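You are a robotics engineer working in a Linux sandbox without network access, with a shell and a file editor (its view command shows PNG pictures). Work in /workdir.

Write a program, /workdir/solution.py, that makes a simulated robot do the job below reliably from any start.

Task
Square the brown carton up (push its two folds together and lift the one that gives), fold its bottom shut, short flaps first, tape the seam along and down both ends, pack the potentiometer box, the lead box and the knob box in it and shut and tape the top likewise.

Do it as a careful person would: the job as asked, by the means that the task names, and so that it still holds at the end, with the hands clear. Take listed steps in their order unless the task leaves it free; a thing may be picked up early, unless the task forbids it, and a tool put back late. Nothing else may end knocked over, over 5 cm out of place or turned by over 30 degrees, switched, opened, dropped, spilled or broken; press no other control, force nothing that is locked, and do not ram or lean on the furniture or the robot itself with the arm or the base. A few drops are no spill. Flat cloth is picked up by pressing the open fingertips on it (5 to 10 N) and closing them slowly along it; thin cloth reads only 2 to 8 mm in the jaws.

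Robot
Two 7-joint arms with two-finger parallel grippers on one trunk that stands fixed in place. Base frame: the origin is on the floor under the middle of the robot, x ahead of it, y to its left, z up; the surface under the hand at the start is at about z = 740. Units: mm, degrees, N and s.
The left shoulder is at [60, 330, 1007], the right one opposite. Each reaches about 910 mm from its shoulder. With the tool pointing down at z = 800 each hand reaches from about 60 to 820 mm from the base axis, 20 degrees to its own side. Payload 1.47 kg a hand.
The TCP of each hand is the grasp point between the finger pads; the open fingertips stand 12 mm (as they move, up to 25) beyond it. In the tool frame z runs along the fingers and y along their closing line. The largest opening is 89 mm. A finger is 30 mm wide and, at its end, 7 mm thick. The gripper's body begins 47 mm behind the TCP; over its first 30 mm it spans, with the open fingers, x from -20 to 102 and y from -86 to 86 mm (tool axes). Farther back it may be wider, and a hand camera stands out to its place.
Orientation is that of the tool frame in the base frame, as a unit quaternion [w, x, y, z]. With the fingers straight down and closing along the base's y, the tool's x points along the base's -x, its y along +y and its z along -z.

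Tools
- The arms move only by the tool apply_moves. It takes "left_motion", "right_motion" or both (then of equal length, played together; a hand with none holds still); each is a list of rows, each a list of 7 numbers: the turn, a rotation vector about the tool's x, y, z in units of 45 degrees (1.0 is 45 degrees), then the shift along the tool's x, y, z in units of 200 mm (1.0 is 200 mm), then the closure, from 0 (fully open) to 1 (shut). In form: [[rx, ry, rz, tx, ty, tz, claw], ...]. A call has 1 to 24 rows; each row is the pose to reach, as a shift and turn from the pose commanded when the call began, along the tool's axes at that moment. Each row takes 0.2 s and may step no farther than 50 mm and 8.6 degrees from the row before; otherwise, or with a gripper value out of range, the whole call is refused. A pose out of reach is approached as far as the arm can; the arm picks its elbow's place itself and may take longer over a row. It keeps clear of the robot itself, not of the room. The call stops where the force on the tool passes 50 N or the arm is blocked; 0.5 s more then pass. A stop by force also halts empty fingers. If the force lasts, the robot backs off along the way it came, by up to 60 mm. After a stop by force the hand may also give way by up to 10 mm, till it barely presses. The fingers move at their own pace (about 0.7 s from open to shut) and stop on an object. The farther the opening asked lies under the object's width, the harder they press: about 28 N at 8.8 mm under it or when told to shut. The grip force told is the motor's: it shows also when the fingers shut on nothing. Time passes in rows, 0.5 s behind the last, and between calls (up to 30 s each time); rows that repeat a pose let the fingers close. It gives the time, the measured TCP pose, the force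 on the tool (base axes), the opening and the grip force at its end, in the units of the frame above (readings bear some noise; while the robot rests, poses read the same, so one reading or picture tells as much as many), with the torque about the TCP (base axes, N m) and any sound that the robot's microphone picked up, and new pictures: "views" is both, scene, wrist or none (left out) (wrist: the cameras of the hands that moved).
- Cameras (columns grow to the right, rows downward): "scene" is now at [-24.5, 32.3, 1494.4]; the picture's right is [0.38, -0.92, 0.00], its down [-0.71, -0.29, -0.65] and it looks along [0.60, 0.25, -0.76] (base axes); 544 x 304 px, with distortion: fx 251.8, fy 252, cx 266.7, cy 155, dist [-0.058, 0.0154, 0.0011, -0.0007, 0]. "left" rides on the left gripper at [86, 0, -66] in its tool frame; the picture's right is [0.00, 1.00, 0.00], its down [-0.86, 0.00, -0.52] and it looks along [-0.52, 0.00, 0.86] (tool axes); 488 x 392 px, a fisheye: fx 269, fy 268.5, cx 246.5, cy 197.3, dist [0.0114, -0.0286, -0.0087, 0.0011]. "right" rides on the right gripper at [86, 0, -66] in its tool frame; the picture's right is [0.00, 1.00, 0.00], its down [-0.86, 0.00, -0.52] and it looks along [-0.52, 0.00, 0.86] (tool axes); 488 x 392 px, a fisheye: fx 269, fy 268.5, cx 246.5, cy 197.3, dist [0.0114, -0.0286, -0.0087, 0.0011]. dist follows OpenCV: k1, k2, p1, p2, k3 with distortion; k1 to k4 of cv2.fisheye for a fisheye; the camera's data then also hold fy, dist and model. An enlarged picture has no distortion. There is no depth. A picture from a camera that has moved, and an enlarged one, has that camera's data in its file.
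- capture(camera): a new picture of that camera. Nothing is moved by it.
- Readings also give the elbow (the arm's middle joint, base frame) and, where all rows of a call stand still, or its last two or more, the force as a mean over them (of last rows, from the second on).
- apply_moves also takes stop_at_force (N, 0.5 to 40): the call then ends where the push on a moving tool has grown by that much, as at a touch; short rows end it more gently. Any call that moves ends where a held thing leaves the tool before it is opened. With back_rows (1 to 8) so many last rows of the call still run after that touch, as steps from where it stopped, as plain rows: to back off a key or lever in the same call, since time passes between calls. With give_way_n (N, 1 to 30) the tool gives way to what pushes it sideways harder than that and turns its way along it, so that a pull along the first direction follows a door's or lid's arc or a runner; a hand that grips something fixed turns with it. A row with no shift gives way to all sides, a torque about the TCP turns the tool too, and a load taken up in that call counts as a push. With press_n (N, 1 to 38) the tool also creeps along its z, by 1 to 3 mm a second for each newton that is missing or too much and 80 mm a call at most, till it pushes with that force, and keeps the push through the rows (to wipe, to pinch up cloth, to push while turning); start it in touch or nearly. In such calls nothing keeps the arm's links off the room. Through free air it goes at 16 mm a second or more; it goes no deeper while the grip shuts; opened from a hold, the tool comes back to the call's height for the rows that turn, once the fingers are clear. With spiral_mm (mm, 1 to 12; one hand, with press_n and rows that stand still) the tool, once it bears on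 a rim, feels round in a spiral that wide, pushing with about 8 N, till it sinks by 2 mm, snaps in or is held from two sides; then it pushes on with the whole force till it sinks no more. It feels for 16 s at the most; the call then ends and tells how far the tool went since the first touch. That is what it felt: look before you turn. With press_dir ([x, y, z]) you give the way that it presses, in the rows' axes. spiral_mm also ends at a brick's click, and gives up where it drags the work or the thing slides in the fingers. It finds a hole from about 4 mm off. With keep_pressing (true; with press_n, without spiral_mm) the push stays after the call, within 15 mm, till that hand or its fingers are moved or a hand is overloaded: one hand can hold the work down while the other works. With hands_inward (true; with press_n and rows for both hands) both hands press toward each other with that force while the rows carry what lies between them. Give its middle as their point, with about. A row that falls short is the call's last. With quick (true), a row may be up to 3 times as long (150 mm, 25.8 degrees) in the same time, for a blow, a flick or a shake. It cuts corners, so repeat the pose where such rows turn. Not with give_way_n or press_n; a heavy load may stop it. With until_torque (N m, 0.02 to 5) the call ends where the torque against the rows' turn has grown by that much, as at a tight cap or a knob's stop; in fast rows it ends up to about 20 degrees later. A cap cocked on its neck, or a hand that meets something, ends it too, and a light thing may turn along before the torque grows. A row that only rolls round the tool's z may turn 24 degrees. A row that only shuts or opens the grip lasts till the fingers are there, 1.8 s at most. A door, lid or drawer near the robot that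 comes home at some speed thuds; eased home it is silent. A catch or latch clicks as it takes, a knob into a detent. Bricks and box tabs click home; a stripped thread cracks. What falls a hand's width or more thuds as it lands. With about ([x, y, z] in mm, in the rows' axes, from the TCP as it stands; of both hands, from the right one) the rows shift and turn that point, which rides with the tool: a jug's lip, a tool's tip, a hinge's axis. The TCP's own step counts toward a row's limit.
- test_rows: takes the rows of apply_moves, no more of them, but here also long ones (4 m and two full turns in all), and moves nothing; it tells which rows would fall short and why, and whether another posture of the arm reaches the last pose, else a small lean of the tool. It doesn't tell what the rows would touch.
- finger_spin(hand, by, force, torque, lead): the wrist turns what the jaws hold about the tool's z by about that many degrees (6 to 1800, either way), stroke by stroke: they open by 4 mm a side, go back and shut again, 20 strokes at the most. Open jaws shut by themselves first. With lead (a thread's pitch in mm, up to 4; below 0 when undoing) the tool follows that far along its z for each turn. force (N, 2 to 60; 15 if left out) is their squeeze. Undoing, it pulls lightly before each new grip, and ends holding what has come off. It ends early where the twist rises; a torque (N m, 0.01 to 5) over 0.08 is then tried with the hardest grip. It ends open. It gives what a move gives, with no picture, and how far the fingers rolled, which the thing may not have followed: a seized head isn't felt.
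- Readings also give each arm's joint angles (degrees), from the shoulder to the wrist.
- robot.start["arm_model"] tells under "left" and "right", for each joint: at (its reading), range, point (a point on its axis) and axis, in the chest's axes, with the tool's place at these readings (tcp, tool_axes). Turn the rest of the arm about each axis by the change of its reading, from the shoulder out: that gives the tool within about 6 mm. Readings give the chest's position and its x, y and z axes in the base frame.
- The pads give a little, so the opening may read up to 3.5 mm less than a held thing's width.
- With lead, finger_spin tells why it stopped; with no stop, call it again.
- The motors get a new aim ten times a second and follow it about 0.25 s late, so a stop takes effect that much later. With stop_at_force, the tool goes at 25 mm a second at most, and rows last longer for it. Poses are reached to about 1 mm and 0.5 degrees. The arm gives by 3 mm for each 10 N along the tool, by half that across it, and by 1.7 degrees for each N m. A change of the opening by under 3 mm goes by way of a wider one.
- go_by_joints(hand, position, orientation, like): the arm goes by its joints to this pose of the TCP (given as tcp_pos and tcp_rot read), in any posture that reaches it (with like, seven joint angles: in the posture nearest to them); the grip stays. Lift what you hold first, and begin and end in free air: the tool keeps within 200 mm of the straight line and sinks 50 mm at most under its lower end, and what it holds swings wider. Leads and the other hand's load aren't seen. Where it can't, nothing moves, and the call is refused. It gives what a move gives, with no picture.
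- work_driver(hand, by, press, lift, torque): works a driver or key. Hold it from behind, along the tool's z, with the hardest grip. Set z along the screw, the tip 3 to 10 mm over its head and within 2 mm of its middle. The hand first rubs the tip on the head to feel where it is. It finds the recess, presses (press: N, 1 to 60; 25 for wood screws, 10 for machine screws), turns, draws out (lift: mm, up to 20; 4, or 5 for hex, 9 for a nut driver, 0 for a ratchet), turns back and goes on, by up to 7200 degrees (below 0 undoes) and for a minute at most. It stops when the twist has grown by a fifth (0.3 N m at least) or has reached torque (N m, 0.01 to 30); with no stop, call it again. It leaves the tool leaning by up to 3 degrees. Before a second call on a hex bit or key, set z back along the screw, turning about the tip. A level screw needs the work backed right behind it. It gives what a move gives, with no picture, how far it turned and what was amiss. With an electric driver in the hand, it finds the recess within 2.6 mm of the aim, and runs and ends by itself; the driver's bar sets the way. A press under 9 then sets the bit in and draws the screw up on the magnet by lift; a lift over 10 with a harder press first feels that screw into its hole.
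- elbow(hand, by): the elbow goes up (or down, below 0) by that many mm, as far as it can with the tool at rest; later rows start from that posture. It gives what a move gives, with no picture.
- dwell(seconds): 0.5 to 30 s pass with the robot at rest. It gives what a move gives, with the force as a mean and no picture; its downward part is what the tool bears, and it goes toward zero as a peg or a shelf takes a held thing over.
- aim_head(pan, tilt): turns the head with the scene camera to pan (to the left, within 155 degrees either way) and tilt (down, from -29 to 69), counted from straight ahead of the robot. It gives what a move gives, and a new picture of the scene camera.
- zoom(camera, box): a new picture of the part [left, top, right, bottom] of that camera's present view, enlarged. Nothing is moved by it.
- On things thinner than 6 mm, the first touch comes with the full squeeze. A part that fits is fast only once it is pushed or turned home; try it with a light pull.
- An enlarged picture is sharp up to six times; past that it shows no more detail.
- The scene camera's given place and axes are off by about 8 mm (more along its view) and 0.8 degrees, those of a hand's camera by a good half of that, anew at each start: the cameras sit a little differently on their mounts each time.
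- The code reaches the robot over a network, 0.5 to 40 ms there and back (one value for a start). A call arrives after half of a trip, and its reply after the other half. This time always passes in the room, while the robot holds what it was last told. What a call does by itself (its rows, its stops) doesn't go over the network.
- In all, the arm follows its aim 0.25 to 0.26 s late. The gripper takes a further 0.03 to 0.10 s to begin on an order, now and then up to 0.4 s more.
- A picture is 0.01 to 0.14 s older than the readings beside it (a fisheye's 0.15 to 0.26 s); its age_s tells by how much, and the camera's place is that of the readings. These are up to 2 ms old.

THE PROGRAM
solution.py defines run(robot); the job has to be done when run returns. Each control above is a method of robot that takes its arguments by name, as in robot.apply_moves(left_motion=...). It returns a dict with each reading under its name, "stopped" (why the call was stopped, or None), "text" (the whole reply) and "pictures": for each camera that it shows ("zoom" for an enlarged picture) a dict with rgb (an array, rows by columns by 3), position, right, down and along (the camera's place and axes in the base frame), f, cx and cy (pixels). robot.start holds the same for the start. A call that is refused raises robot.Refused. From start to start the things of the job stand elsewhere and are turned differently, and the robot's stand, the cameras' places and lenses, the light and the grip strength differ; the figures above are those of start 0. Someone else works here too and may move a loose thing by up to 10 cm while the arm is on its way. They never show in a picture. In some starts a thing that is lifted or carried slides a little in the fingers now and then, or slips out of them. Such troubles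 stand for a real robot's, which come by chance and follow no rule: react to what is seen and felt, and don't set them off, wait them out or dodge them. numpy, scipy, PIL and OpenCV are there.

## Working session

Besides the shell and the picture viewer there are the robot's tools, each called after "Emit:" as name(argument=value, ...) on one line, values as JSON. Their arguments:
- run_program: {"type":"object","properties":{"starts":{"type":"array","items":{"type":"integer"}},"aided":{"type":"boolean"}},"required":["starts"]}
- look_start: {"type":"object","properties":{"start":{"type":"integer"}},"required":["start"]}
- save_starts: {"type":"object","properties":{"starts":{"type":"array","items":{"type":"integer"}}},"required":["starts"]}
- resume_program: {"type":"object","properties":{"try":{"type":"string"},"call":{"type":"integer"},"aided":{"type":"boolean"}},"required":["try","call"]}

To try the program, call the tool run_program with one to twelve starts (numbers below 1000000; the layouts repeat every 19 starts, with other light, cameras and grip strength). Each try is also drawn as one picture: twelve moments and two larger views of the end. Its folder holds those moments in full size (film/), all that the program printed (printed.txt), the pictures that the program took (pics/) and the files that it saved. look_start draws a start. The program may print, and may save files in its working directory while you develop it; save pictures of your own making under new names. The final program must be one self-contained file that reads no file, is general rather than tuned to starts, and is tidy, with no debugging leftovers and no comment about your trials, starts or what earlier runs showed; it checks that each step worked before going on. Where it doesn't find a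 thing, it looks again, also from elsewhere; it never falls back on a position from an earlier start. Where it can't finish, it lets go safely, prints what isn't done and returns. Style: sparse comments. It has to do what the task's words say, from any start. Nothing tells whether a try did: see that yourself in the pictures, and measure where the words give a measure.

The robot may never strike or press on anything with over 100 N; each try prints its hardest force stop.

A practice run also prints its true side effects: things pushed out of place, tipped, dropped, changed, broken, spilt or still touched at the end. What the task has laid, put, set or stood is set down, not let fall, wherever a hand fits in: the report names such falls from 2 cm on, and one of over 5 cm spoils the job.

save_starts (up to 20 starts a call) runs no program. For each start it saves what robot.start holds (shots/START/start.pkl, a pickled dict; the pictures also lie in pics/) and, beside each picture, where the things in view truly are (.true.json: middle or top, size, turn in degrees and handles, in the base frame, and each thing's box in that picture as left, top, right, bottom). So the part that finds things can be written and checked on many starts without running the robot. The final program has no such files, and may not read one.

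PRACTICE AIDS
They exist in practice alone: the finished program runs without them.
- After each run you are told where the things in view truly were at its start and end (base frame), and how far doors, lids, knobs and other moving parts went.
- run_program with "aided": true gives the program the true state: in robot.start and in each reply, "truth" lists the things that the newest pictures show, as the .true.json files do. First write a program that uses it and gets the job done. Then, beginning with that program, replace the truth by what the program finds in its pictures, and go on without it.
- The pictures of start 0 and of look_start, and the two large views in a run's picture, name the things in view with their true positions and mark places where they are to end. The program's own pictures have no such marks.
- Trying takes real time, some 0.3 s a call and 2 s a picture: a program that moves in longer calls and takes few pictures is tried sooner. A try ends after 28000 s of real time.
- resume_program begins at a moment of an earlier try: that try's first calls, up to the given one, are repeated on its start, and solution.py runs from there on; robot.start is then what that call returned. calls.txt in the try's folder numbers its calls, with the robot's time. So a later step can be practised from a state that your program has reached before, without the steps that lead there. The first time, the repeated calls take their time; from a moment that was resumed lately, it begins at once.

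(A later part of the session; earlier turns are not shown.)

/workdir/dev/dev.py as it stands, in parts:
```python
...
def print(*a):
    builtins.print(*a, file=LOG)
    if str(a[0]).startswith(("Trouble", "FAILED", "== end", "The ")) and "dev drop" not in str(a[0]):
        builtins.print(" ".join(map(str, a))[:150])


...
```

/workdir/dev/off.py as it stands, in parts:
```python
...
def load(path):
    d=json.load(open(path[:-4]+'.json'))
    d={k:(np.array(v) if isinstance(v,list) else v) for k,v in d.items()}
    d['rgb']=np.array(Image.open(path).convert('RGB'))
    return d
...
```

```bash
cd /workdir; cat runs/077_start414/calls.txt; ls runs/077_start414/pics; sed -n '/^class Arms/,/^class Eyes/p' solution.py
```

```text
1 5.6 s go_by_joints
2 7.7 s go_by_joints
3 9.0 s apply_moves
4 9.9 s apply_moves
5 12.0 s apply_moves
6 13.0 s apply_moves
7 14.2 s apply_moves
8 15.3 s apply_moves
000_left.json
000_left.png
000_right.json
000_right.png
000_scene.json
000_scene.png
class Arms:
    def __init__(self, robot):
        self.robot = robot
        self.now = dict(robot.start)
        self.chain = {h: Chain(robot.start, h) for h in HANDS}
        self.cmd = {h: self.pose(h) for h in HANDS}
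        self.claw = {h: closure(self.width(h)) for h in HANDS}
        self.trail, self.heard = [], ""

    def pose(self, h):
        return np.array(self.now[h + "_tcp_pos"], float), from_quat(self.now[h + "_tcp_rot"])

    def pos(self, h):
        return self.pose(h)[0]

    def width(self, h):
        return self.now[h + "_width"]

    def force(self, h):
        return np.array(self.now[h + "_wrist_force"], float)

    def joints(self, h):
        return np.array(self.now[h + "_joint angles"], float)

    def call(self, name, **kw):
        try:
            reply = getattr(self.robot, name)(**kw)
        except self.robot.Refused as why:
            raise Refusal(f"{name} was refused: {why}") from None
        self.now.update(reply)
        self.heard += " ".join(re.findall(r"heard: .*", reply["text"]))
        return reply

    def sync(self, *hands):
        """Later moves count from where the hands truly are, which takes out the arms' own errors."""
        for h in hands or HANDS:
            self.cmd[h] = self.pose(h)

    def jump(self, h, p, R, joints, splits=2):
        try:
            why = self.call("go_by_joints", hand=h, position=p.tolist(), orientation=to_quat(R), like=[float(v) for v in joints])["stopped"]
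        except Refusal:
            if not splits:
                raise
            middle = (self.joints(h) + joints) / 2
            self.jump(h, *self.chain[h].forward(middle)[:2], middle, splits - 1)
            return self.jump(h, p, R, joints, splits - 1)
        self.sync(h)
        self.forget(h)
        if why:
            raise stop(why)

    def jump_upright(self, h, p, R, first):
        self.jump(h, p, R, self.chain[h].posture(p, R, first)[0])

    def plan(self, h, path, wrist=80):
        """The cost of a path, and the posture at its start that suits it best."""
        return self.chain[h].plan(self.steps({h: path}, 30, 8, {h: (*path[0][:2], 0.0)})[h], wrist)

    def prepare(self, h, path, wrist=80):
        """Goes by joints to a path's start, with the elbow set for the rest of it."""
        cost, joints = self.plan(h, path, wrist)
        if cost > 600:
            raise Failed(f"the {h} hand can't reach its work")
        self.jump(h, *path[0][:2], joints)

    def steps(self, paths, mm, deg, last=None):
        """Cuts waypoints (position, axes, closure; None keeps) into rows that both hands share."""
        last = last or {h: (*self.cmd[h], self.claw[h]) for h in paths}
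        out = {h: [] for h in paths}
        for i in range(max(len(p) for p in paths.values())):
            goal, n = {}, 1
            for h, path in paths.items():
                w = tuple(path[i]) + (None,) * 3 if i < len(path) else (None,) * 3
                goal[h] = tuple(last[h][k] if w[k] is None else w[k] for k in range(3))
                far = np.linalg.norm(goal[h][0] - last[h][0]) / mm
                wide = np.linalg.norm(rotvec(last[h][1].T @ goal[h][1])) / deg
                n = max(n, math.ceil(max(far, wide) - 1e-6))
            for h in paths:
                (p0, R0, _), (p1, R1, c) = last[h], goal[h]
                v = rotvec(R0.T @ R1)
                for k in range(1, n + 1):
                    R = R0 @ Rot.from_rotvec(v * k / n, degrees=True).as_matrix()
                    out[h].append((p0 + (p1 - p0) * k / n, R, c))
                last[h] = goal[h]
        return out

    def rows(self, h, poses):
        p0, R0 = self.cmd[h]
        return [[*map(float, rotvec(R0.T @ R) / 45), *map(float, R0.T @ (p - p0) / 200), float(np.clip(c, 0, 1))]
                for p, R, c in poses]

    def play(self, mm=45.0, deg=8.0, frame=None, holding=False, squeezing=False, **kw):
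        """Plays waypoints, given in frame (origin, axes), and tells why they were stopped, if they were."""
        paths = {h: kw.pop(h) for h in HANDS if h in kw}
        if frame is not None:
            paths = {h: [framed(frame, w) for w in path] for h, path in paths.items()}
        poses = self.steps(paths, mm, deg)
        total, i, freed = len(next(iter(poses.values()))), 0, 0
        while i < total:
            size = math.ceil((total - i) / math.ceil((total - i) / 22))
            reply = self.call("apply_moves", **{h + "_motion": self.rows(h, poses[h][i:i + size]) for h in poses}, **kw)
            why, short = reply["stopped"], re.search(r".*out of reach.*", reply["text"])
            row = re.search(r"row (\d+)", why or "")
            done = int(row.group(1)) - 1 if row else 0 if why else size
            self.trail += [{h: (*self.cmd[h], self.claw[h]) for h in poses}] + [{h: poses[h][k] for h in poses} for k in range(i, i + done - 1)]
            for h in poses:
                p, R, self.claw[h] = poses[h][i + size - 1]
                self.cmd[h] = self.pose(h) if why or short or "press_n" in kw else (p, R)
            if short:
                raise Failed(short.group(0))
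            # a finger that comes free of what it pushed is reported like a lost load, a squeeze now and then like a block
            if why and ("held thing" in why and not holding and freed < 8 or "blocked (hand" in why and squeezing and freed < 2):
                i, freed = i + (done if row else size - 1), freed + 1
                rest = self.steps({h: poses[h][i:] for h in poses}, max(mm, 20), deg)
                poses, total, i = rest, len(next(iter(rest.values()))), 0
            elif why:
                return why
            else:
                i += size
        return None

    def move(self, **kw):
        why = self.play(**kw)
        if why:
            raise stop(why)

    def hover(self, **kw):
        self.move(**kw)
        self.sync(*[h for h in HANDS if h in kw])

    def shift(self, by, *hands, **kw):
        self.move(**{h: [(self.cmd[h][0] + by,)] for h in hands}, **kw)

    def back_out(self, *hands, **kw):
        """Takes the hands back the way they came since they were last in the clear."""
        rows = [{h: row[h] for h in hands if h in row} for row in self.trail[::-1]]
        try:
            for moving, group in itertools.groupby(filter(None, rows), tuple):
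                group = list(group)
                self.move(**{h: [row[h] for row in group] for h in moving}, **kw)
        finally:
            self.forget(*hands)

    def forget(self, *hands):
        self.trail = [{h: w for h, w in row.items() if h not in hands} for row in self.trail if set(row) - set(hands)]


def stop(why):
    return (Slipped if "held thing" in why else Failed)(f"a move was stopped: {why}")


def framed(frame, waypoint):
    p, R, claw = (*waypoint, None, None)[:3]
    return frame[0] + frame[1] @ p, None if R is None else frame[1] @ R, claw


def overhead(waypoint):
    p, R = waypoint[:2]
    return np.array([np.clip(p[0], 380, 580), min(p[1], 330), max(p[2], HIGH)]), tool(-Z, R[:, 0])


def from_above(path):
    return [(overhead(path[0])[0], path[0][1]), *path, overhead(path[-1])]


def frame_at(pose, height=0.0):
    return np.array([pose[0], pose[1], TABLE + height]), turn(Z, pose[2])


def tip(width):
    """How far the fingertips stand beyond the TCP at this opening."""
    return math.sqrt(3600 - (width / 2 - 6) ** 2) - 34.3


def closure(width):
    return 1 - width / 89


class Chain:
    """One arm's kinematics in the base frame."""

    def __init__(self, start, h):
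        m = start["arm_model"][h]
        o, C = np.array(start["chest position"], float), np.array(start["chest axes"], float).T
        self.side, self.wall = SIDE[h], np.inf
        self.at = np.array(m["at"], float)
        self.lo, self.hi = np.array(m["range"], float).T
        self.point = np.array(m["point"]) @ C.T + o
        self.axis = np.array([unit(C @ a) for a in np.array(m["axis"], float)])
        self.tcp = C @ np.array(m["tcp"]) + o
        self.axes = Rot.from_matrix(C @ np.array(m["tool_axes"]).T).as_matrix()

    def forward(self, q):
        R, t = np.eye(3), np.zeros(3)
        points, axes = [], []
        turns = Rot.from_rotvec(self.axis * np.radians(q - self.at)[:, None]).as_matrix()
        for p, a, Q in zip(self.point, self.axis, turns):
            points.append(R @ p + t)
            axes.append(R @ a)
            t = R @ (p - Q @ p) + t
            R = R @ Q
        return R @ self.tcp + t, R @ self.axes, np.array(points), np.array(axes)

    def inverse(self, p, R, q, rounds=40, free=np.ones(7)):
        """The least change of the free joints that reaches the pose, and by how much it misses."""
        q = np.array(q, float)
        for left in range(rounds, -1, -1):
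            p1, R1, points, axes = self.forward(q)
            e = np.r_[(p - p1) / 300, np.radians(rotvec(R @ R1.T))]
            if np.linalg.norm(e) < 2e-3 or not left:
                break
            J = np.r_[np.cross(axes, p1 - points).T / 300, axes.T] * free
            dq = np.degrees(J.T @ np.linalg.solve(J @ J.T + 3e-4 * np.eye(6), e))
            q = np.clip(q + dq * min(1, 15 / (np.abs(dq).max() + 1e-9)), self.lo + 1, self.hi - 1)
        return q, 300 * np.linalg.norm(e)

    def posture(self, p, R, first, wrist=80, second=None):
        """The posture for a pose with the first joint (or else the second) at that angle and the wrist bent that way, and its miss."""
        out = p - self.point[0]
        bearing = math.degrees(math.atan2(-self.side * out[1], out[0]))
        roll = wrapped(math.degrees(math.atan2(self.side * R[1, 0], R[0, 0])) + bearing)
        seed = [first, second or 20, bearing - first, 140 - wrist / 3, 0, wrist, roll]
        return self.inverse(p, R, seed, free=np.arange(7) != (1 if second else 0))

    def strain(self, q, wall):
        """How near a posture is to the joints' ends, to a straight wrist, to the mast and to the wall on the left."""
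        _, _, points, axes = self.forward(q)
        elbow, wrist = points[3], points[4]
        leftmost = max(elbow[1] + 100 * abs(axes[3, 1]) + 55, wrist[1] + 80)
        mast = min(np.hypot(*(elbow + (wrist - elbow) * t)[:2]) for t in (0, 0.3, 0.6, 1))
        return (4 * max(leftmost - wall, 0) + 30 * max(leftmost - self.wall + 5, 0) + 2 * max(150 - mast, 0) + 6 * max(q[3] - 162, 0)
                + 0.25 * max(1230 - elbow[2], 0) + 0.3 * max(230 - self.side * elbow[1], 0)
                + 4 * max(12 - np.minimum(q - self.lo, self.hi - q).min(), 0) + max(25 - abs(q[5]), 0) + 6 * max(16 - q[1], 0) * (self.side > 0))

    def plan(self, poses, wrist=80):
        """The cost and the posture for the first pose from which the arm follows the others best."""
        wall = np.clip(max(p[1] for p, *_ in poses) + 75, WALL, self.wall - 15)
        best = np.inf, None
        for first, second in [(a, None) for a in range(20 if self.side > 0 else -40, 161, 10)] + [(120, a) for a in range(15, 66, 5)]:
            start, miss = self.posture(*poses[0][:2], first, wrist, second)
            if miss > 2 or self.side > 0 and start[1] < 3:
                continue
            q, worst, travel = start, 0.0, 0.0
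            for p, R, _ in poses:
                new, miss = self.inverse(p, R, q, 4)
                worst = max(worst, self.strain(new, wall) + 20 * miss + 2 * max(np.abs(new - q).max() - 20, 0))
                travel, q = travel + 0.03 * np.linalg.norm(new - q), new
                if worst + travel > best[0]:
                    break
            else:
                best = min(best, (worst + travel + 200 * (q[5] < 0), start), key=lambda option: option[0])
        return best


def project(pic, points):
    c = (np.atleast_2d(points) - pic["position"]) @ np.array([pic["right"], pic["down"], pic["along"]]).T
    if pic.get("model") == "fisheye":
        r = np.hypot(c[:, 0], c[:, 1]) + 1e-9
        t = np.minimum(np.arctan2(r, c[:, 2]), 1.3)
        xy = c[:, :2] * (t * np.polyval([*pic["dist"][::-1], 1], t * t) / r)[:, None]
    else:
        xy = c[:, :2] / np.maximum(c[:, 2:], 1)
        if "dist" in pic:
            r2 = np.minimum((xy * xy).sum(1), 3)
            xy = xy * np.polyval([pic["dist"][1], pic["dist"][0], 1], r2)[:, None]
    return xy * [pic["f"], pic.get("fy", pic["f"])] + [pic["cx"], pic["cy"]]


def remount(pic, error):
    """The picture's camera, turned (degrees) and shifted (mm) in its own axes."""
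    axes = np.array([pic["right"], pic["down"], pic["along"]]).T
    right, down, along = (axes @ Rot.from_rotvec(error[:3], degrees=True).as_matrix()).T
    return {**pic, "position": pic["position"] + axes @ error[3:], "right": right, "down": down, "along": along}


def sample(image, uv):
    uv = uv.astype(np.float32)
    return cv2.remap(image, uv[..., 0], uv[..., 1], cv2.INTER_LINEAR)


def inside(pic, uv, margin=1):
    return ((uv > margin) & (uv < np.array(pic["rgb"].shape[1::-1]) - 1 - margin)).all(-1)


def lattice(xs, ys, z):
    return np.stack(np.meshgrid(xs, ys, [z], indexing="ij"), -1)[:, :, 0].astype(float)


def plan_view(pic, image, grid):
    return sample(image, project(pic, grid.reshape(-1, 3)).reshape(*grid.shape[:2], 2))


def chroma(rgb):
    r, g, b = np.moveaxis(np.log(cv2.GaussianBlur(rgb.astype(np.float32), (0, 0), 0.7) + 4), 2, 0)
    return np.dstack([r - g, g - b, np.maximum(np.maximum(r, g), b)])


def colour(pic, name):
    """How much each pixel is of that colour, judged against the table's."""
    a, b, light = np.moveaxis(pic["tint"], 2, 0)
    lit = ramp(light, -2.1, -1.6)
    if name == "dark":
        return ramp(light, -0.35, -1.15) * ramp(np.maximum(abs(a + 0.07), abs(b + 0.17)), 0.5, 0.3)
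    if name == "blue":
        return ramp(a + b, -0.7, -1.0) * lit
    if name == "yellow":
        return ramp(b - 2 * a, 0.2, 0.5) * ramp(b, 0.3, 0.5) * lit
    if name == "red":
        return ramp(a - b, 0.25, 0.6) * lit
    if name == "orange":
        return ramp(a, 0.14, 0.24) * ramp(b, 0.2, 0.36) * ramp(b - 2 * a, 0.45, 0.25) * ramp(a - b, 0.4, 0.2) * lit
    if name == "gun":
        return np.maximum(colour(pic, "red"), colour(pic, "orange"))
    return ramp(a, 0.025, 0.1) * ramp(a - b, 0.45, 0.25) * ramp(b - 2 * a, 0.35, 0.15) * lit * (1 - colour(pic, "orange"))


def outline(shapes):
    """Points round a union of convex shapes: their two corners, the share between these, the normal."""
    corners, first = np.vstack(shapes), np.cumsum([0] + [len(s) for s in shapes])
    rings = [k + cv2.convexHull(s.astype(np.float32), returnPoints=False)[:, 0] for k, s in zip(first, shapes)]
    i, j = np.concatenate(rings), np.concatenate([np.roll(r, -1) for r in rings])
    d = corners[j] - corners[i]
    length = np.linalg.norm(d, axis=1) + 1e-9
    normal = d[:, ::-1] * [1, -1] / length[:, None]
    count = np.clip(length / 4, 1, 150).astype(int)
    e = np.repeat(np.arange(len(i)), count)
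    t = np.concatenate([(np.arange(n) + 0.5) / n for n in count])[:, None]
    beyond = (corners[i[e]] + t * d[e] + normal[e]) @ normal.T > (corners[i] * normal).sum(1)
    ends = np.cumsum([0] + [len(r) for r in rings])
    free = np.all([beyond[:, a:b].any(1) for a, b in zip(ends, ends[1:])], 0)
    return i[e][free], j[e][free], t[free], normal[e][free]


def fit(masks, draw, expected, spread, reaches, start=None):
    """The values at which the shapes that draw gives for each mask lie on its edges, and the least share that does in any direction."""
    expected, spread = np.array(expected, float), np.array(spread, float)
    x = np.array(expected if start is None else start, float)
    for reach in reaches:
        drawn = [draw(x + d) for d in np.vstack([0 * spread, np.diag(spread) / 100])]
        half = max(4, int(reach * 0.6))
        s = np.arange(-2 * reach - half, 2 * reach + half + 1) / 2
        slopes, misses, steps, normals = [], [], [], []
        for k, mask in enumerate(masks):
            i, j, t, n = outline(drawn[0][k])
            points = [(1 - t) * c[i] + t * c[j] for c in (np.vstack(d[k]) for d in drawn)]
            seen = inside({"rgb": mask}, points[0], 4)
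            if not seen.any():
                continue
            profile = sample(mask, np.clip(points[0][:, None] + n[:, None] * s[:, None], 0, np.array(mask.shape[::-1]) - 1))
            kernel = np.r_[np.ones(half), 0, -np.ones(half)] / half
            step = np.lib.stride_tricks.sliding_window_view(profile, len(kernel), 1) @ kernel
            best = (step * (1 - 0.3 * (s[half:-half] / reach) ** 2)).argmax(1)
            slopes.append(np.stack([((p - points[0]) * n).sum(1) * 100 for p in points[1:]], 1)[seen])
            normals.append(n[seen])
            misses.append(s[half:-half][best][seen])
            steps.append(step[np.arange(len(best)), best][seen])
        if not slopes:
            return x, 0.0
        J, miss, strength = np.vstack(slopes), np.concatenate(misses), ramp(np.concatenate(steps), 0.2, 0.6)
        change = np.zeros(len(x))
        for _ in range(5):
            w = 0.2 * strength / (1 + ((miss - J @ change) / (0.25 * reach)) ** 2) ** 2
            change = np.linalg.solve(J.T * w @ J + np.eye(len(x)), J.T * w @ miss - (x - expected) / spread)
        x += change * spread
    held = strength * (abs(miss - J @ change) < 2.5)
    facing = (np.vstack(normals) @ drum(0, 0, 1, (0,))[:15, :2].T) ** 4
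    return x, float((held @ facing / (facing.sum(0) + 3)).min())


def block(x, y, z):
    return np.array([[a, b, c] for a in x for b in y for c in z], float)


def drum(x, y, radius, z):
    t = np.radians(np.arange(0, 360, 12))
    return np.array([[x + radius * math.cos(a), y + radius * math.sin(a), c] for a in t for c in z])


def finger_tips(p, R, width):
    return [block((-15, 15), (s * width / 2, s * (width / 2 + 7)), (tip(width) - 24, tip(width))) @ R.T + p for s in (1, -1)]


def placed(model, values, scale=1.0):
    return [scale * s @ turn(Z, values[2]).T + [values[0], values[1], TABLE] for s in model(*values[3:])]


def box_model(height):
    """A box that lies flat (40 high) or on its narrow side (52)."""
    return [block((-57, 57), (height / 2 - 45.5, 45.5 - height / 2), (0, height - 0.5))]


def upright_box_model():
    return [block((-26, 26), (-20, 20), (0, 114))]


def gun_model():
    return [drum(35.5, 9, 53, (5, 54)), block((-152, -26), (-28, -6), (16, 42))]


def upset_gun_model():
    """The gun with its plate on top, which hides half of the roll."""
    roll = drum(35.5, -9, 53, (5, 54))
    return [roll[roll[:, 1] < -14], block((-152, -38), (6, 28), (16, 42))]


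def edgewise_gun_model(side, pitch):
    """The gun on its edge, with its hub to the left (side 1) or right and its nose dipped by pitch."""
    parts = [(s - 29 * Z) @ (turn(Y, pitch) @ turn(X, -90 * side)).T for s in gun_model() + [drum(141.8, -51.5, 12, (4, 54))]]
    return lambda: [s - np.vstack(parts)[:, 2].min() * Z for s in parts]


def rise(angle):
    """Direction of a short wall of the lying carton, which rises from flat by angle."""
    return math.sin(math.radians(angle)) * Z - math.cos(math.radians(angle)) * Y


def flat_model():
    return [block((-49, 49), (-185, 185), (0, 10)), block((-125, 125), (-180, 180), (0, 10))]


def carton_plates(skew, upper=(0, 0, 0, 0), lower=(0, 0, 0, 0)):
    """The carton about its middle, its seam along x; the near, far, left and right flaps are folded in by these angles."""
    across, plates = turn(Z, skew) @ Y, []
    walls = (-110 * X, across, 75, 47), (110 * X, -across, 75, 47), (75 * across, X, 110, 51), (-75 * across, -X, 110, 51)
    for (middle, along, half, hinge), *angles in zip(walls, upper, lower):
        out = np.cross(Z, along)
        plates.append(block((-half - 1, half + 1), (0, 3.5), (-hinge, hinge)) @ [along, out, Z] + middle)
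        for s, a in zip((1, -1), np.radians(angles)):
            up = s * math.cos(a) * Z - math.sin(a) * out
            flap = block((3 - half, half - 3), (-1.75, 1.75), (0, 75.5)) @ [along, np.cross(up, along), up]
            plates.append(flap + middle + 1.75 * out + s * hinge * Z)
    return plates


def tube_model(angle):
    """The opened carton about the long wall that it lies on; angle is that of its short walls."""
    return [p @ [Y, Z, X] + 75 * rise(angle) + 3.5 * Z for p in carton_plates(90 - angle)]


def standing_model(middle):
    """The carton with its walls' middle at that height, by its skew and its upper flaps' angles."""
    lower = [0 if middle > 100 else 90] * 4
    return lambda skew, *upper: [p + middle * Z for p in carton_plates(skew, upper, lower)]


def lying_model():
    """The carton on a short wall, its open end towards the robot."""
    return [p @ [Z, Y, -X] + 113.5 * Z for p in carton_plates(0, lower=[90] * 4)]


REACHES = (24, 16, 10, 6, 4, 3, 3)
SURE = {"brown": 0.45, "gun": 0.45, "red": 0.6, "blue": 0.45, "yellow": 0.5}
BOXES = {"potentiometer box": "blue", "lead box": "red", "knob box": "yellow"}


class Eyes:
```

View /workdir/runs/077_start414/film.png

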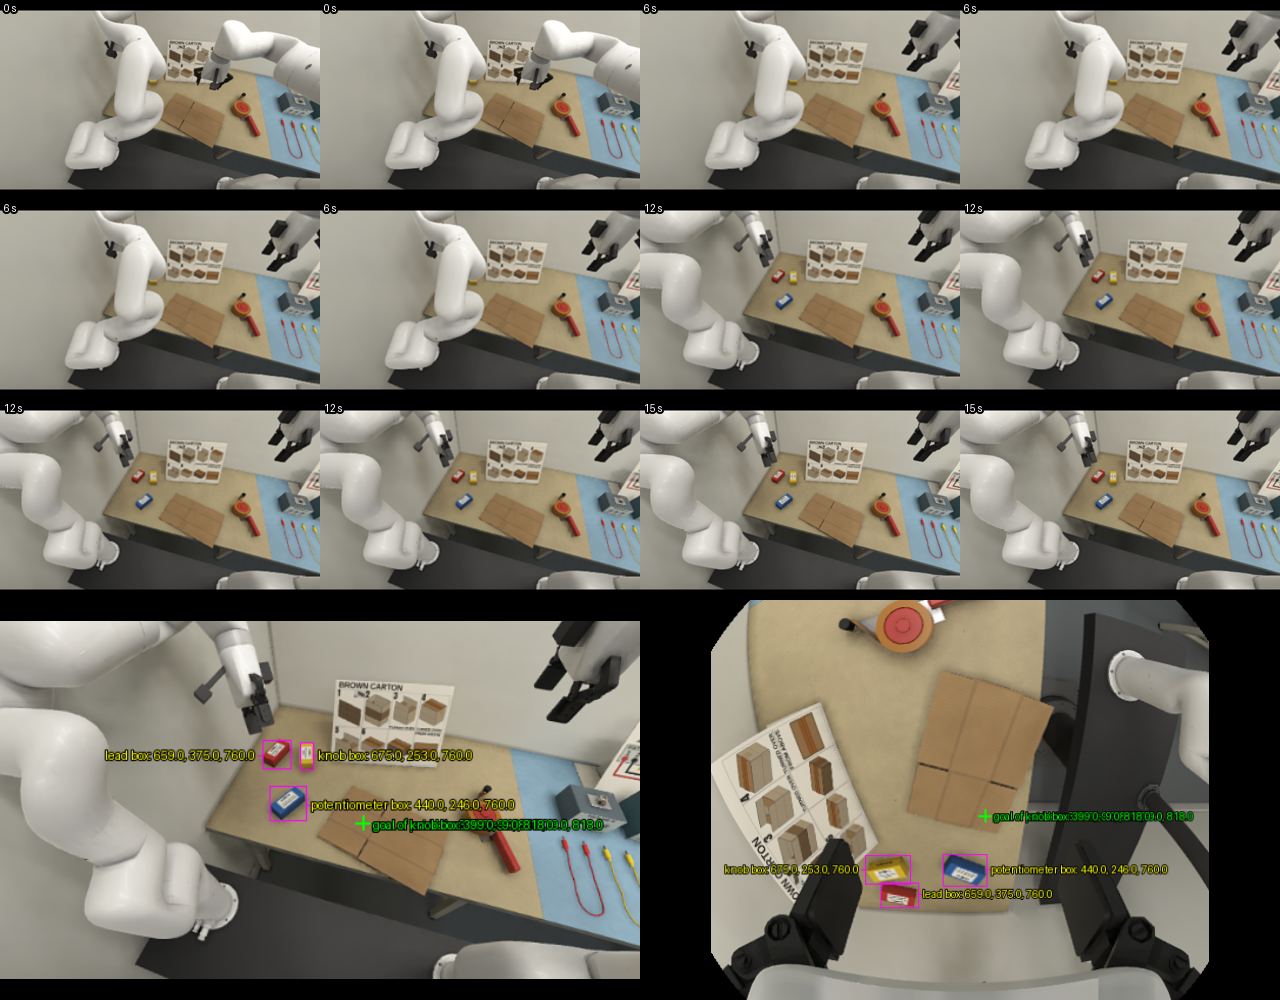

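Emit:
save_starts(starts=[414])

```text
shots/414: start.pkl, pics/000_scene.true.json, pics/000_right.true.json, pics/000_left.true.json
```

```bash
cd /workdir && python3 - <<'E'
import pickle,glob,numpy as np
np.set_printoptions(precision=0,suppress=True,linewidth=200)
for f in sorted(glob.glob('shots/*/start.pkl'),key=lambda s:int(s.split('/')[1])):
    s=pickle.load(open(f,'rb')); n=int(f.split('/')[1])
    print(n,n%19,np.array(s['left_joint angles']),np.array(s['left_tcp_pos']),np.array(s['left_elbow']),'|',np.array(s['right_joint angles']),np.array(s['right_tcp_pos']))
E
sed -n '/    def stand_back/,/    def see_/p' solution.py | head -120; sed -n '/    def survey/,/    def /p' solution.py; grep -n "^READY\|^WALL\|^HIGH\|^OUTWARD\|^SIDE" solution.py
```

```text
0 0 [-50. -46.  25. 150.  18.  74. 143.] [315. 417. 975.] [ -38.  180. 1242.] | [  20.    7.   18.  106.   -2.   68. -141.] [462. -22. 988.]
1 1 [-55. -28.  48. 122.  20.  78. 165.] [ 451.  305. 1034.] [  31.  220. 1282.] | [  21.    7.   18.  106.   -2.   67. -140.] [462. -18. 980.]
2 2 [-74. -29.  42. 136.  21.  68. 136.] [386. 486. 976.] [  62.  215. 1281.] | [  44.    3.    5.   96.   -0.   81. -131.] [ 390.   41. 1072.]
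3 3 [-32. -19.  25. 126.   8.  72. 170.] [ 448.  350. 1019.] [  24.  283. 1296.] | [  30.    9.   11.  100.   -2.   71. -139.] [ 463.    4. 1003.]
4 4 [-60. -37.  30. 144.  18.  70. 138.] [344. 463. 974.] [  15.  196. 1269.] | [  42.   20.    6.   78.   -2.   82. -132.] [ 454.   89. 1046.]
5 5 [-55. -38.  33. 125.  20.  88. 152.] [ 384.  372. 1082.] [   2.  195. 1267.] | [  29.   -1.    4.  107.    0.   73. -147.] [ 458.  -70. 1030.]
6 6 [-63. -40.  41. 123.  25.  89. 151.] [ 403.  351. 1074.] [  18.  173. 1259.] | [  37.   -8.    4.  111.    0.   77. -139.] [ 390.  -38. 1054.]
7 7 [-42. -56.  21. 143.  17.  91. 150.] [ 287.  363. 1044.] [ -84.  172. 1215.] | [   8.   20.   31.   85.  -10.   78. -140.] [ 534.  -22. 1025.]
8 8 [-55. -61.  34. 148.  29.  88. 142.] [304. 349. 997.] [ -53.  120. 1188.] | [  35.   14.    9.   97.   -2.   70. -136.] [461.  37. 988.]
9 9 [ -8.   1.   1. 114.   0.  65. 173.] [532. 385. 980.] [ 117.  338. 1301.] | [  28.   -1.    5.  109.    0.   72. -147.] [ 457.  -74. 1022.]
10 10 [-29. -29.  19. 127.   9.  80. 166.] [ 401.  357. 1059.] [ -13.  267. 1288.] | [  28.   -5.    2.  118.    0.   67. -151.] [ 450. -109.  993.]
11 11 [-44. -36.  28. 125.  16.  87. 159.] [ 381.  347. 1083.] [ -23.  215. 1270.] | [  28.   -0.    5.  108.    0.   72. -146.] [ 458.  -67. 1021.]
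12 12 [-75. -26.  40. 122.  17.  79. 138.] [ 400.  500. 1048.] [  66.  232. 1290.] | [  22.   13.   18.   89.   -4.   79. -140.] [ 492.   -4. 1045.]
13 13 [-79. -43.  57. 134.  36.  76. 139.] [421. 388. 975.] [  67.  147. 1238.] | [  26.    7.   13.   97.   -2.   76. -140.] [ 463.  -10. 1036.]
14 14 [-70. -24.  37. 120.  14.  80. 141.] [ 408.  495. 1058.] [  59.  244. 1291.] | [  38.   14.    6.   87.   -2.   79. -136.] [ 461.   43. 1045.]
15 15 [-45. -31.  28. 123.  14.  85. 158.] [ 399.  374. 1083.] [  -0.  235. 1283.] | [  24.    3.   12.  107.   -1.   70. -144.] [ 461.  -42. 1006.]
16 16 [  26.  -18.  -18.  124.   -6.   74. -169.] [ 446.  293. 1034.] [  26.  363. 1302.] | [  15.   15.   23.   88.   -6.   78. -142.] [ 514.  -20. 1032.]
17 17 [-34. -24.  10. 121.   4.  83. 155.] [ 392.  456. 1082.] [   4.  282. 1295.] | [  26.    7.   14.   96.   -2.   78. -140.] [ 463.  -12. 1047.]
18 18 [-54. -56.  41. 143.  33.  86. 149.] [345. 309. 998.] [ -42.  129. 1205.] | [  27.    3.    9.  106.   -0.   72. -144.] [ 461.  -45. 1016.]
414 15 [  74.   61. -122.  106.   52.  109.  133.] [ 477.  349. 1080.] [ 171.  109. 1171.] | [  29.   -6.    1.  112.    0.   74. -150.] [ 451. -106. 1035.]
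    def stand_back(self, *hands):
        A = self.arms
        hands = [h for h in hands or HANDS if np.linalg.norm(A.pos(h) - READY[h]) > 20]
        if hands:
            A.forget(*hands)
            apart = max(180 - np.linalg.norm((A.pos("left") - A.pos("right"))[:2]), 0) * Y
            A.move(**{h: [(A.cmd[h][0] + np.clip(HIGH - A.cmd[h][0][2], 0, 40) * Z + SIDE[h] * apart / 5,),
                          (*overhead(moved(A.cmd[h], SIDE[h] * apart)), 0.0)] for h in hands})
        for h in hands[::-1]:
            A.jump_upright(h, READY[h], OUTWARD[h], 135 if h == "left" else 15)

    def see(self, what, hue, model, guess, spread=(), **kw):
        values = self.eyes.find(hue, model, guess, spread, **kw)
        if values is None:
            raise Failed(f"the {what} can't be seen as expected")
        return values

    def see_carton(self, model, angles=(), spread=(), **kw):
    def survey(self):
        A, E = self.arms, self.eyes
        A.jump_upright("right", READY["right"], OUTWARD["right"], 15)
        # the left elbow swings over with the hand well inward, clear of the wall
        for first in (-45, 135):
            A.jump_upright("left", np.array([420, 90, 1150.0]), OUTWARD["left"], first)
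        self.stand_back()
        A.call("aim_head", pan=0, tilt=52)
        for camera in ("scene", *HANDS):
            E.look(camera)
        for shift in (0, 50, -40):
            spots = {"left": ([440, 130, 890], [400, 75, 1000]), "right": ([420, -250, 880], [380, -75, 1000])}
            shown = {h: [(p + shift * X, tool([0.3, -s, -0.9], [0.7, s, 0]), 0.0) for p in spots[h]] for h, s in SIDE.items()}
            for h in HANDS:
                A.prepare(h, from_above(shown[h]))
            views = []
            for k in range(2):
                A.move(**{h: [shown[h][k]] * 3 for h in HANDS})
                views += [(E.close_up(E.tips(h), 40), E.tips(h)) for h in HANDS]
            A.move(**{h: [(np.array([500, 190 * s, 980.0]), OUTWARD[h])] * 3 for h, s in SIDE.items()})
            for h in HANDS:
                E.calibrate(h, [(E.look(h), E.tips(h))])
            self.stand_back()
            if E.calibrate("scene", views):
                break
        else:
            raise Failed("the head's camera doesn't show the fingers")
        self.carton = (480, 0, 0)
        self.see_carton(flat_model, turns=range(-80, 91, 5), known=False)
        self.carton = beside(self.carton, 76)
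        self.gun = self.see("tape gun", "gun", gun_model, (520, -350, 0), turns=ALL_ROUND, known=False)
        room = Room(E.look(), self.gun)
        self.place, self.clearing = room.work_place(), np.array([max(room.edge + 175, 550), -270, 0.0])
        self.edge, self.wall, A.chain["left"].wall = room.edge, room.wall, room.wall

    def make_room(self):
15:SIDE = {"left": 1, "right": -1}
759:OUTWARD = {h: tool(-Z, s * Y) for h, s in SIDE.items()}
760:READY = {h: np.array([450, 270 * s, 1220.0]) for h, s in SIDE.items()}
```

Emit:
save_starts(starts=[5000,5001,5002,5003,5004,5005,5006,5007,5008,5009,5010,5011,5012,5013,5014,5015,5016,5017,5018,5019])

```text
shots/5000: start.pkl, pics/000_scene.true.json, pics/000_right.true.json, pics/000_left.true.json
shots/5001: start.pkl, pics/000_scene.true.json, pics/000_right.true.json, pics/000_left.true.json
shots/5002: start.pkl, pics/000_scene.true.json, pics/000_right.true.json, pics/000_left.true.json
shots/5003: start.pkl, pics/000_scene.true.json, pics/000_right.true.json, pics/000_left.true.json
shots/5004: start.pkl, pics/000_scene.true.json, pics/000_right.true.json, pics/000_left.true.json
shots/5005: start.pkl, pics/000_scene.true.json, pics/000_right.true.json, pics/000_left.true.json
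shots/5006: start.pkl, pics/000_scene.true.json, pics/000_right.true.json, pics/000_left.true.json
shots/5007: start.pkl, pics/000_scene.true.json, pics/000_right.true.json, pics/000_left.true.json
shots/5008: start.pkl, pics/000_scene.true.json, pics/000_right.true.json, pics/000_left.true.json
shots/5009: start.pkl, pics/000_scene.true.json, pics/000_right.true.json, pics/000_left.true.json
shots/5010: start.pkl, pics/000_scene.true.json, pics/000_right.true.json, pics/000_left.true.json
shots/5011: start.pkl, pics/000_scene.true.json, pics/000_right.true.json, pics/000_left.true.json
shots/5012: start.pkl, pics/000_scene.true.json, pics/000_right.true.json, pics/000_left.true.json
shots/5013: start.pkl, pics/000_scene.true.json, pics/000_right.true.json, pics/000_left.true.json
shots/5014: start.pkl, pics/000_scene.true.json, pics/000_right.true.json, pics/000_left.true.json
shots/5015: start.pkl, pics/000_scene.true.json, pics/000_right.true.json, pics/000_left.true.json
shots/5016: start.pkl, pics/000_scene.true.json, pics/000_right.true.json, pics/000_left.true.json
shots/5017: start.pkl, pics/000_scene.true.json, pics/000_right.true.json, pics/000_left.true.json
shots/5018: start.pkl, pics/000_scene.true.json, pics/000_right.true.json, pics/000_left.true.json
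shots/5019: start.pkl, pics/000_scene.true.json, pics/000_right.true.json, pics/000_left.true.json
```

Emit:
save_starts(starts=[5020,5021,5022,5023,5024,5025,5026,5027,5028,5029,5030,5031,5032,5033,5034,5035,5036,5037,5038,5039])

```text
shots/5020: start.pkl, pics/000_scene.true.json, pics/000_right.true.json, pics/000_left.true.json
shots/5021: start.pkl, pics/000_scene.true.json, pics/000_right.true.json, pics/000_left.true.json
shots/5022: start.pkl, pics/000_scene.true.json, pics/000_right.true.json, pics/000_left.true.json
shots/5023: start.pkl, pics/000_scene.true.json, pics/000_right.true.json, pics/000_left.true.json
shots/5024: start.pkl, pics/000_scene.true.json, pics/000_right.true.json, pics/000_left.true.json
shots/5025: start.pkl, pics/000_scene.true.json, pics/000_right.true.json, pics/000_left.true.json
shots/5026: start.pkl, pics/000_scene.true.json, pics/000_right.true.json, pics/000_left.true.json
shots/5027: start.pkl, pics/000_scene.true.json, pics/000_right.true.json, pics/000_left.true.json
shots/5028: start.pkl, pics/000_scene.true.json, pics/000_right.true.json, pics/000_left.true.json
shots/5029: start.pkl, pics/000_scene.true.json, pics/000_right.true.json, pics/000_left.true.json
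shots/5030: start.pkl, pics/000_scene.true.json, pics/000_right.true.json, pics/000_left.true.json
shots/5031: start.pkl, pics/000_scene.true.json, pics/000_right.true.json, pics/000_left.true.json
shots/5032: start.pkl, pics/000_scene.true.json, pics/000_right.true.json, pics/000_left.true.json
shots/5033: start.pkl, pics/000_scene.true.json, pics/000_right.true.json, pics/000_left.true.json
shots/5034: start.pkl, pics/000_scene.true.json, pics/000_right.true.json, pics/000_left.true.json
shots/5035: start.pkl, pics/000_scene.true.json, pics/000_right.true.json, pics/000_left.true.json
shots/5036: start.pkl, pics/000_scene.true.json, pics/000_right.true.json, pics/000_left.true.json
shots/5037: start.pkl, pics/000_scene.true.json, pics/000_right.true.json, pics/000_left.true.json
shots/5038: start.pkl, pics/000_scene.true.json, pics/000_right.true.json, pics/000_left.true.json
shots/5039: start.pkl, pics/000_scene.true.json, pics/000_right.true.json, pics/000_left.true.json
```

Emit:
save_starts(starts=[5040,5041,5042,5043,5044,5045,5046,5047,5048,5049,5050,5051,5052,5053,5054,5055,5056,5057,5058,5059])

```text
shots/5040: start.pkl, pics/000_scene.true.json, pics/000_right.true.json, pics/000_left.true.json
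shots/5041: start.pkl, pics/000_scene.true.json, pics/000_right.true.json, pics/000_left.true.json
shots/5042: start.pkl, pics/000_scene.true.json, pics/000_right.true.json, pics/000_left.true.json
shots/5043: start.pkl, pics/000_scene.true.json, pics/000_right.true.json, pics/000_left.true.json
shots/5044: start.pkl, pics/000_scene.true.json, pics/000_right.true.json, pics/000_left.true.json
shots/5045: start.pkl, pics/000_scene.true.json, pics/000_right.true.json, pics/000_left.true.json
shots/5046: start.pkl, pics/000_scene.true.json, pics/000_right.true.json, pics/000_left.true.json
shots/5047: start.pkl, pics/000_scene.true.json, pics/000_right.true.json, pics/000_left.true.json
shots/5048: start.pkl, pics/000_scene.true.json, pics/000_right.true.json, pics/000_left.true.json
shots/5049: start.pkl, pics/000_scene.true.json, pics/000_right.true.json, pics/000_left.true.json
shots/5050: start.pkl, pics/000_scene.true.json, pics/000_right.true.json, pics/000_left.true.json
shots/5051: start.pkl, pics/000_scene.true.json, pics/000_right.true.json, pics/000_left.true.json
shots/5052: start.pkl, pics/000_scene.true.json, pics/000_right.true.json, pics/000_left.true.json
shots/5053: start.pkl, pics/000_scene.true.json, pics/000_right.true.json, pics/000_left.true.json
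shots/5054: start.pkl, pics/000_scene.true.json, pics/000_right.true.json, pics/000_left.true.json
shots/5055: start.pkl, pics/000_scene.true.json, pics/000_right.true.json, pics/000_left.true.json
shots/5056: start.pkl, pics/000_scene.true.json, pics/000_right.true.json, pics/000_left.true.json
shots/5057: start.pkl, pics/000_scene.true.json, pics/000_right.true.json, pics/000_left.true.json
shots/5058: start.pkl, pics/000_scene.true.json, pics/000_right.true.json, pics/000_left.true.json
shots/5059: start.pkl, pics/000_scene.true.json, pics/000_right.true.json, pics/000_left.true.json
```

Emit:
save_starts(starts=[5060,5061,5062,5063,5064,5065,5066,5067,5068,5069,5070,5071,5072,5073,5074,5075,5076,5077,5078,5079])

```text
shots/5060: start.pkl, pics/000_scene.true.json, pics/000_right.true.json, pics/000_left.true.json
shots/5061: start.pkl, pics/000_scene.true.json, pics/000_right.true.json, pics/000_left.true.json
shots/5062: start.pkl, pics/000_scene.true.json, pics/000_right.true.json, pics/000_left.true.json
shots/5063: start.pkl, pics/000_scene.true.json, pics/000_right.true.json, pics/000_left.true.json
shots/5064: start.pkl, pics/000_scene.true.json, pics/000_right.true.json, pics/000_left.true.json
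shots/5065: start.pkl, pics/000_scene.true.json, pics/000_right.true.json, pics/000_left.true.json
shots/5066: start.pkl, pics/000_scene.true.json, pics/000_right.true.json, pics/000_left.true.json
shots/5067: start.pkl, pics/000_scene.true.json, pics/000_right.true.json, pics/000_left.true.json
shots/5068: start.pkl, pics/000_scene.true.json, pics/000_right.true.json, pics/000_left.true.json
shots/5069: start.pkl, pics/000_scene.true.json, pics/000_right.true.json, pics/000_left.true.json
shots/5070: start.pkl, pics/000_scene.true.json, pics/000_right.true.json, pics/000_left.true.json
shots/5071: start.pkl, pics/000_scene.true.json, pics/000_right.true.json, pics/000_left.true.json
shots/5072: start.pkl, pics/000_scene.true.json, pics/000_right.true.json, pics/000_left.true.json
shots/5073: start.pkl, pics/000_scene.true.json, pics/000_right.true.json, pics/000_left.true.json
shots/5074: start.pkl, pics/000_scene.true.json, pics/000_right.true.json, pics/000_left.true.json
shots/5075: start.pkl, pics/000_scene.true.json, pics/000_right.true.json, pics/000_left.true.json
shots/5076: start.pkl, pics/000_scene.true.json, pics/000_right.true.json, pics/000_left.true.json
shots/5077: start.pkl, pics/000_scene.true.json, pics/000_right.true.json, pics/000_left.true.json
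shots/5078: start.pkl, pics/000_scene.true.json, pics/000_right.true.json, pics/000_left.true.json
shots/5079: start.pkl, pics/000_scene.true.json, pics/000_right.true.json, pics/000_left.true.json
```

Emit:
save_starts(starts=[5080,5081,5082,5083,5084,5085,5086,5087,5088,5089,5090,5091,5092,5093,5094,5095,5096,5097,5098,5099])

```text
shots/5080: start.pkl, pics/000_scene.true.json, pics/000_right.true.json, pics/000_left.true.json
shots/5081: start.pkl, pics/000_scene.true.json, pics/000_right.true.json, pics/000_left.true.json
shots/5082: start.pkl, pics/000_scene.true.json, pics/000_right.true.json, pics/000_left.true.json
shots/5083: start.pkl, pics/000_scene.true.json, pics/000_right.true.json, pics/000_left.true.json
shots/5084: start.pkl, pics/000_scene.true.json, pics/000_right.true.json, pics/000_left.true.json
shots/5085: start.pkl, pics/000_scene.true.json, pics/000_right.true.json, pics/000_left.true.json
shots/5086: start.pkl, pics/000_scene.true.json, pics/000_right.true.json, pics/000_left.true.json
shots/5087: start.pkl, pics/000_scene.true.json, pics/000_right.true.json, pics/000_left.true.json
shots/5088: start.pkl, pics/000_scene.true.json, pics/000_right.true.json, pics/000_left.true.json
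shots/5089: start.pkl, pics/000_scene.true.json, pics/000_right.true.json, pics/000_left.true.json
shots/5090: start.pkl, pics/000_scene.true.json, pics/000_right.true.json, pics/000_left.true.json
shots/5091: start.pkl, pics/000_scene.true.json, pics/000_right.true.json, pics/000_left.true.json
shots/5092: start.pkl, pics/000_scene.true.json, pics/000_right.true.json, pics/000_left.true.json
shots/5093: start.pkl, pics/000_scene.true.json, pics/000_right.true.json, pics/000_left.true.json
shots/5094: start.pkl, pics/000_scene.true.json, pics/000_right.true.json, pics/000_left.true.json
shots/5095: start.pkl, pics/000_scene.true.json, pics/000_right.true.json, pics/000_left.true.json
shots/5096: start.pkl, pics/000_scene.true.json, pics/000_right.true.json, pics/000_left.true.json
shots/5097: start.pkl, pics/000_scene.true.json, pics/000_right.true.json, pics/000_left.true.json
shots/5098: start.pkl, pics/000_scene.true.json, pics/000_right.true.json, pics/000_left.true.json
shots/5099: start.pkl, pics/000_scene.true.json, pics/000_right.true.json, pics/000_left.true.json
```

```bash
cd /workdir; python3 - <<'E'
import pickle,glob,numpy as np
np.set_printoptions(precision=0,suppress=True,linewidth=200)
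rows=[]
for f in glob.glob('shots/*/start.pkl'):
    s=pickle.load(open(f,'rb')); n=int(f.split('/')[1])
    rows.append((n,*[np.array(s[k]) for k in ('left_joint angles','left_tcp_pos','left_elbow','right_joint angles','right_tcp_pos')]))
rows.sort(key=lambda r:r[1][0])
for r in rows[:6]+rows[-16:]: print(r[0],r[0]%19,*r[1:])
for k in range(1,6):
    a=np.array([r[k] for r in rows]); print(k,a.min(0),a.max(0))
print(s['arm_model']['left']['range'])
E
```

```text
5013 16 [-106.  -62.   59.  110.   52.  105.  131.] [ 473.  363. 1058.] [ 170.  103. 1169.] [  20.    5.   16.  108.   -2.   68. -142.] [462. -35. 988.]
5091 18 [-89. -18.  75. 118.  19.  68. 157.] [508. 391. 981.] [ 110.  249. 1290.] [  38.  -12.    1.  114.    0.   78. -141.] [ 386.  -66. 1062.]
5059 5 [-83. -30.  63. 112.  26.  83. 154.] [ 487.  359. 1055.] [  93.  199. 1272.] [  24.    3.   12.  104.   -1.   73. -144.] [ 461.  -39. 1024.]
5082 9 [-82. -21.  62. 115.  19.  76. 153.] [ 487.  411. 1029.] [  96.  241. 1287.] [  45.  -14.   -7.  117.   -2.   77. -141.] [ 383.  -82. 1055.]
5020 4 [-81. -27.  46. 114.  19.  85. 140.] [ 425.  476. 1083.] [  83.  226. 1288.] [  32.   11.   10.   98.   -2.   71. -138.] [462.  19. 998.]
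5047 12 [-80. -20.  59. 124.  18.  67. 150.] [469. 437. 980.] [  90.  249. 1290.] [  21.   20.   20.   90.   -7.   72. -138.] [511.  16. 985.]
3 3 [-32. -19.  25. 126.   8.  72. 170.] [ 448.  350. 1019.] [  24.  283. 1296.] [  30.    9.   11.  100.   -2.   71. -139.] [ 463.    4. 1003.]
5085 12 [-31. -24.  19. 127.   8.  76. 164.] [ 420.  385. 1040.] [   6.  278. 1294.] [  44.    3.    4.   96.   -0.   80. -131.] [ 389.   41. 1069.]
5032 16 [-30. -18.  24. 118.   7.  78. 171.] [ 457.  346. 1058.] [  33.  288. 1302.] [  26.   -4.    4.  119.    0.   66. -151.] [ 450. -107.  986.]
5093 1 [-30.  -9.  22. 114.   4.  75. 172.] [ 495.  372. 1041.] [  71.  314. 1303.] [  36.   -6.    6.  105.    1.   81. -138.] [ 390.  -28. 1079.]
10 10 [-29. -29.  19. 127.   9.  80. 166.] [ 401.  357. 1059.] [ -13.  267. 1288.] [  28.   -5.    2.  118.    0.   67. -151.] [ 450. -109.  993.]
5054 0 [-28. -15.   5. 126.   2.  70. 157.] [ 429.  476. 1009.] [  40.  314. 1303.] [  20.   23.   21.   84.   -8.   74. -138.] [532.  16. 990.]
5012 15 [-23. -12.  11. 122.   2.  69. 168.] [ 471.  405. 1008.] [  56.  317. 1305.] [  25.    6.   14.  102.   -2.   72. -141.] [ 462.  -18. 1011.]
5006 9 [-22.  -6.  17. 112.   2.  74. 174.] [ 508.  364. 1035.] [  83.  323. 1308.] [  50.  -17.  -12.  116.   -4.   81. -141.] [ 379. -100. 1077.]
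5089 16 [-18.  -9.  13. 123.   2.  66. 174.] [486. 364. 987.] [  68.  321. 1306.] [  31.    1.    4.  103.   -0.   75. -145.] [ 460.  -54. 1041.]
9 9 [ -8.   1.   1. 114.   0.  65. 173.] [532. 385. 980.] [ 117.  338. 1301.] [  28.   -1.    5.  109.    0.   72. -147.] [ 457.  -74. 1022.]
5031 15 [  18.  -28.   -4.  127.   -2.   82. -165.] [ 386.  256. 1070.] [ -29.  360. 1291.] [  38.  -12.    1.  113.    0.   80. -142.] [ 385.  -70. 1072.]
5044 9 [  24.  -16.  -12.  124.   -4.   72. -167.] [ 450.  260. 1027.] [  34.  354. 1305.] [  36.   -9.    4.  110.    1.   79. -140.] [ 388.  -49. 1071.]
16 16 [  26.  -18.  -18.  124.   -6.   74. -169.] [ 446.  293. 1034.] [  26.  363. 1302.] [  15.   15.   23.   88.   -6.   78. -142.] [ 514.  -20. 1032.]
5074 1 [  65.   62. -120.  101.   55.  110.  130.] [ 500.  379. 1079.] [ 206.  124. 1170.] [  27.   -1.    6.  112.    0.   69. -148.] [ 456.  -78. 1003.]
5015 18 [  69.   64. -109.  114.   59.   96.  129.] [510. 386. 976.] [ 202.  110. 1151.] [  29.    0.    5.  109.   -0.   71. -146.] [ 459.  -63. 1014.]
414 15 [  74.   61. -122.  106.   52.  109.  133.] [ 477.  349. 1080.] [ 171.  109. 1171.] [  29.   -6.    1.  112.    0.   74. -150.] [ 451. -106. 1035.]
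1 [-106.  -65. -122.  101.   -6.   64. -169.] [ 74.  64.  75. 154.  59. 110. 174.]
2 [286. 256. 974.] [ 532.  507. 1083.]
3 [ -86.   95. 1151.] [ 206.  363. 1308.]
4 [ -13.  -19.  -52.   78.  -12.   65. -151.] [  99.   26.   44.  119.    1.   83. -129.]
5 [ 376. -110.  973.] [ 551.   89. 1083.]
[[-175.0, 175.0], [-116.0, 118.0], [-175.0, 175.0], [-3.0, 181.0], [-175.0, 175.0], [-95.0, 178.0], [-175.0, 175.0]]
```

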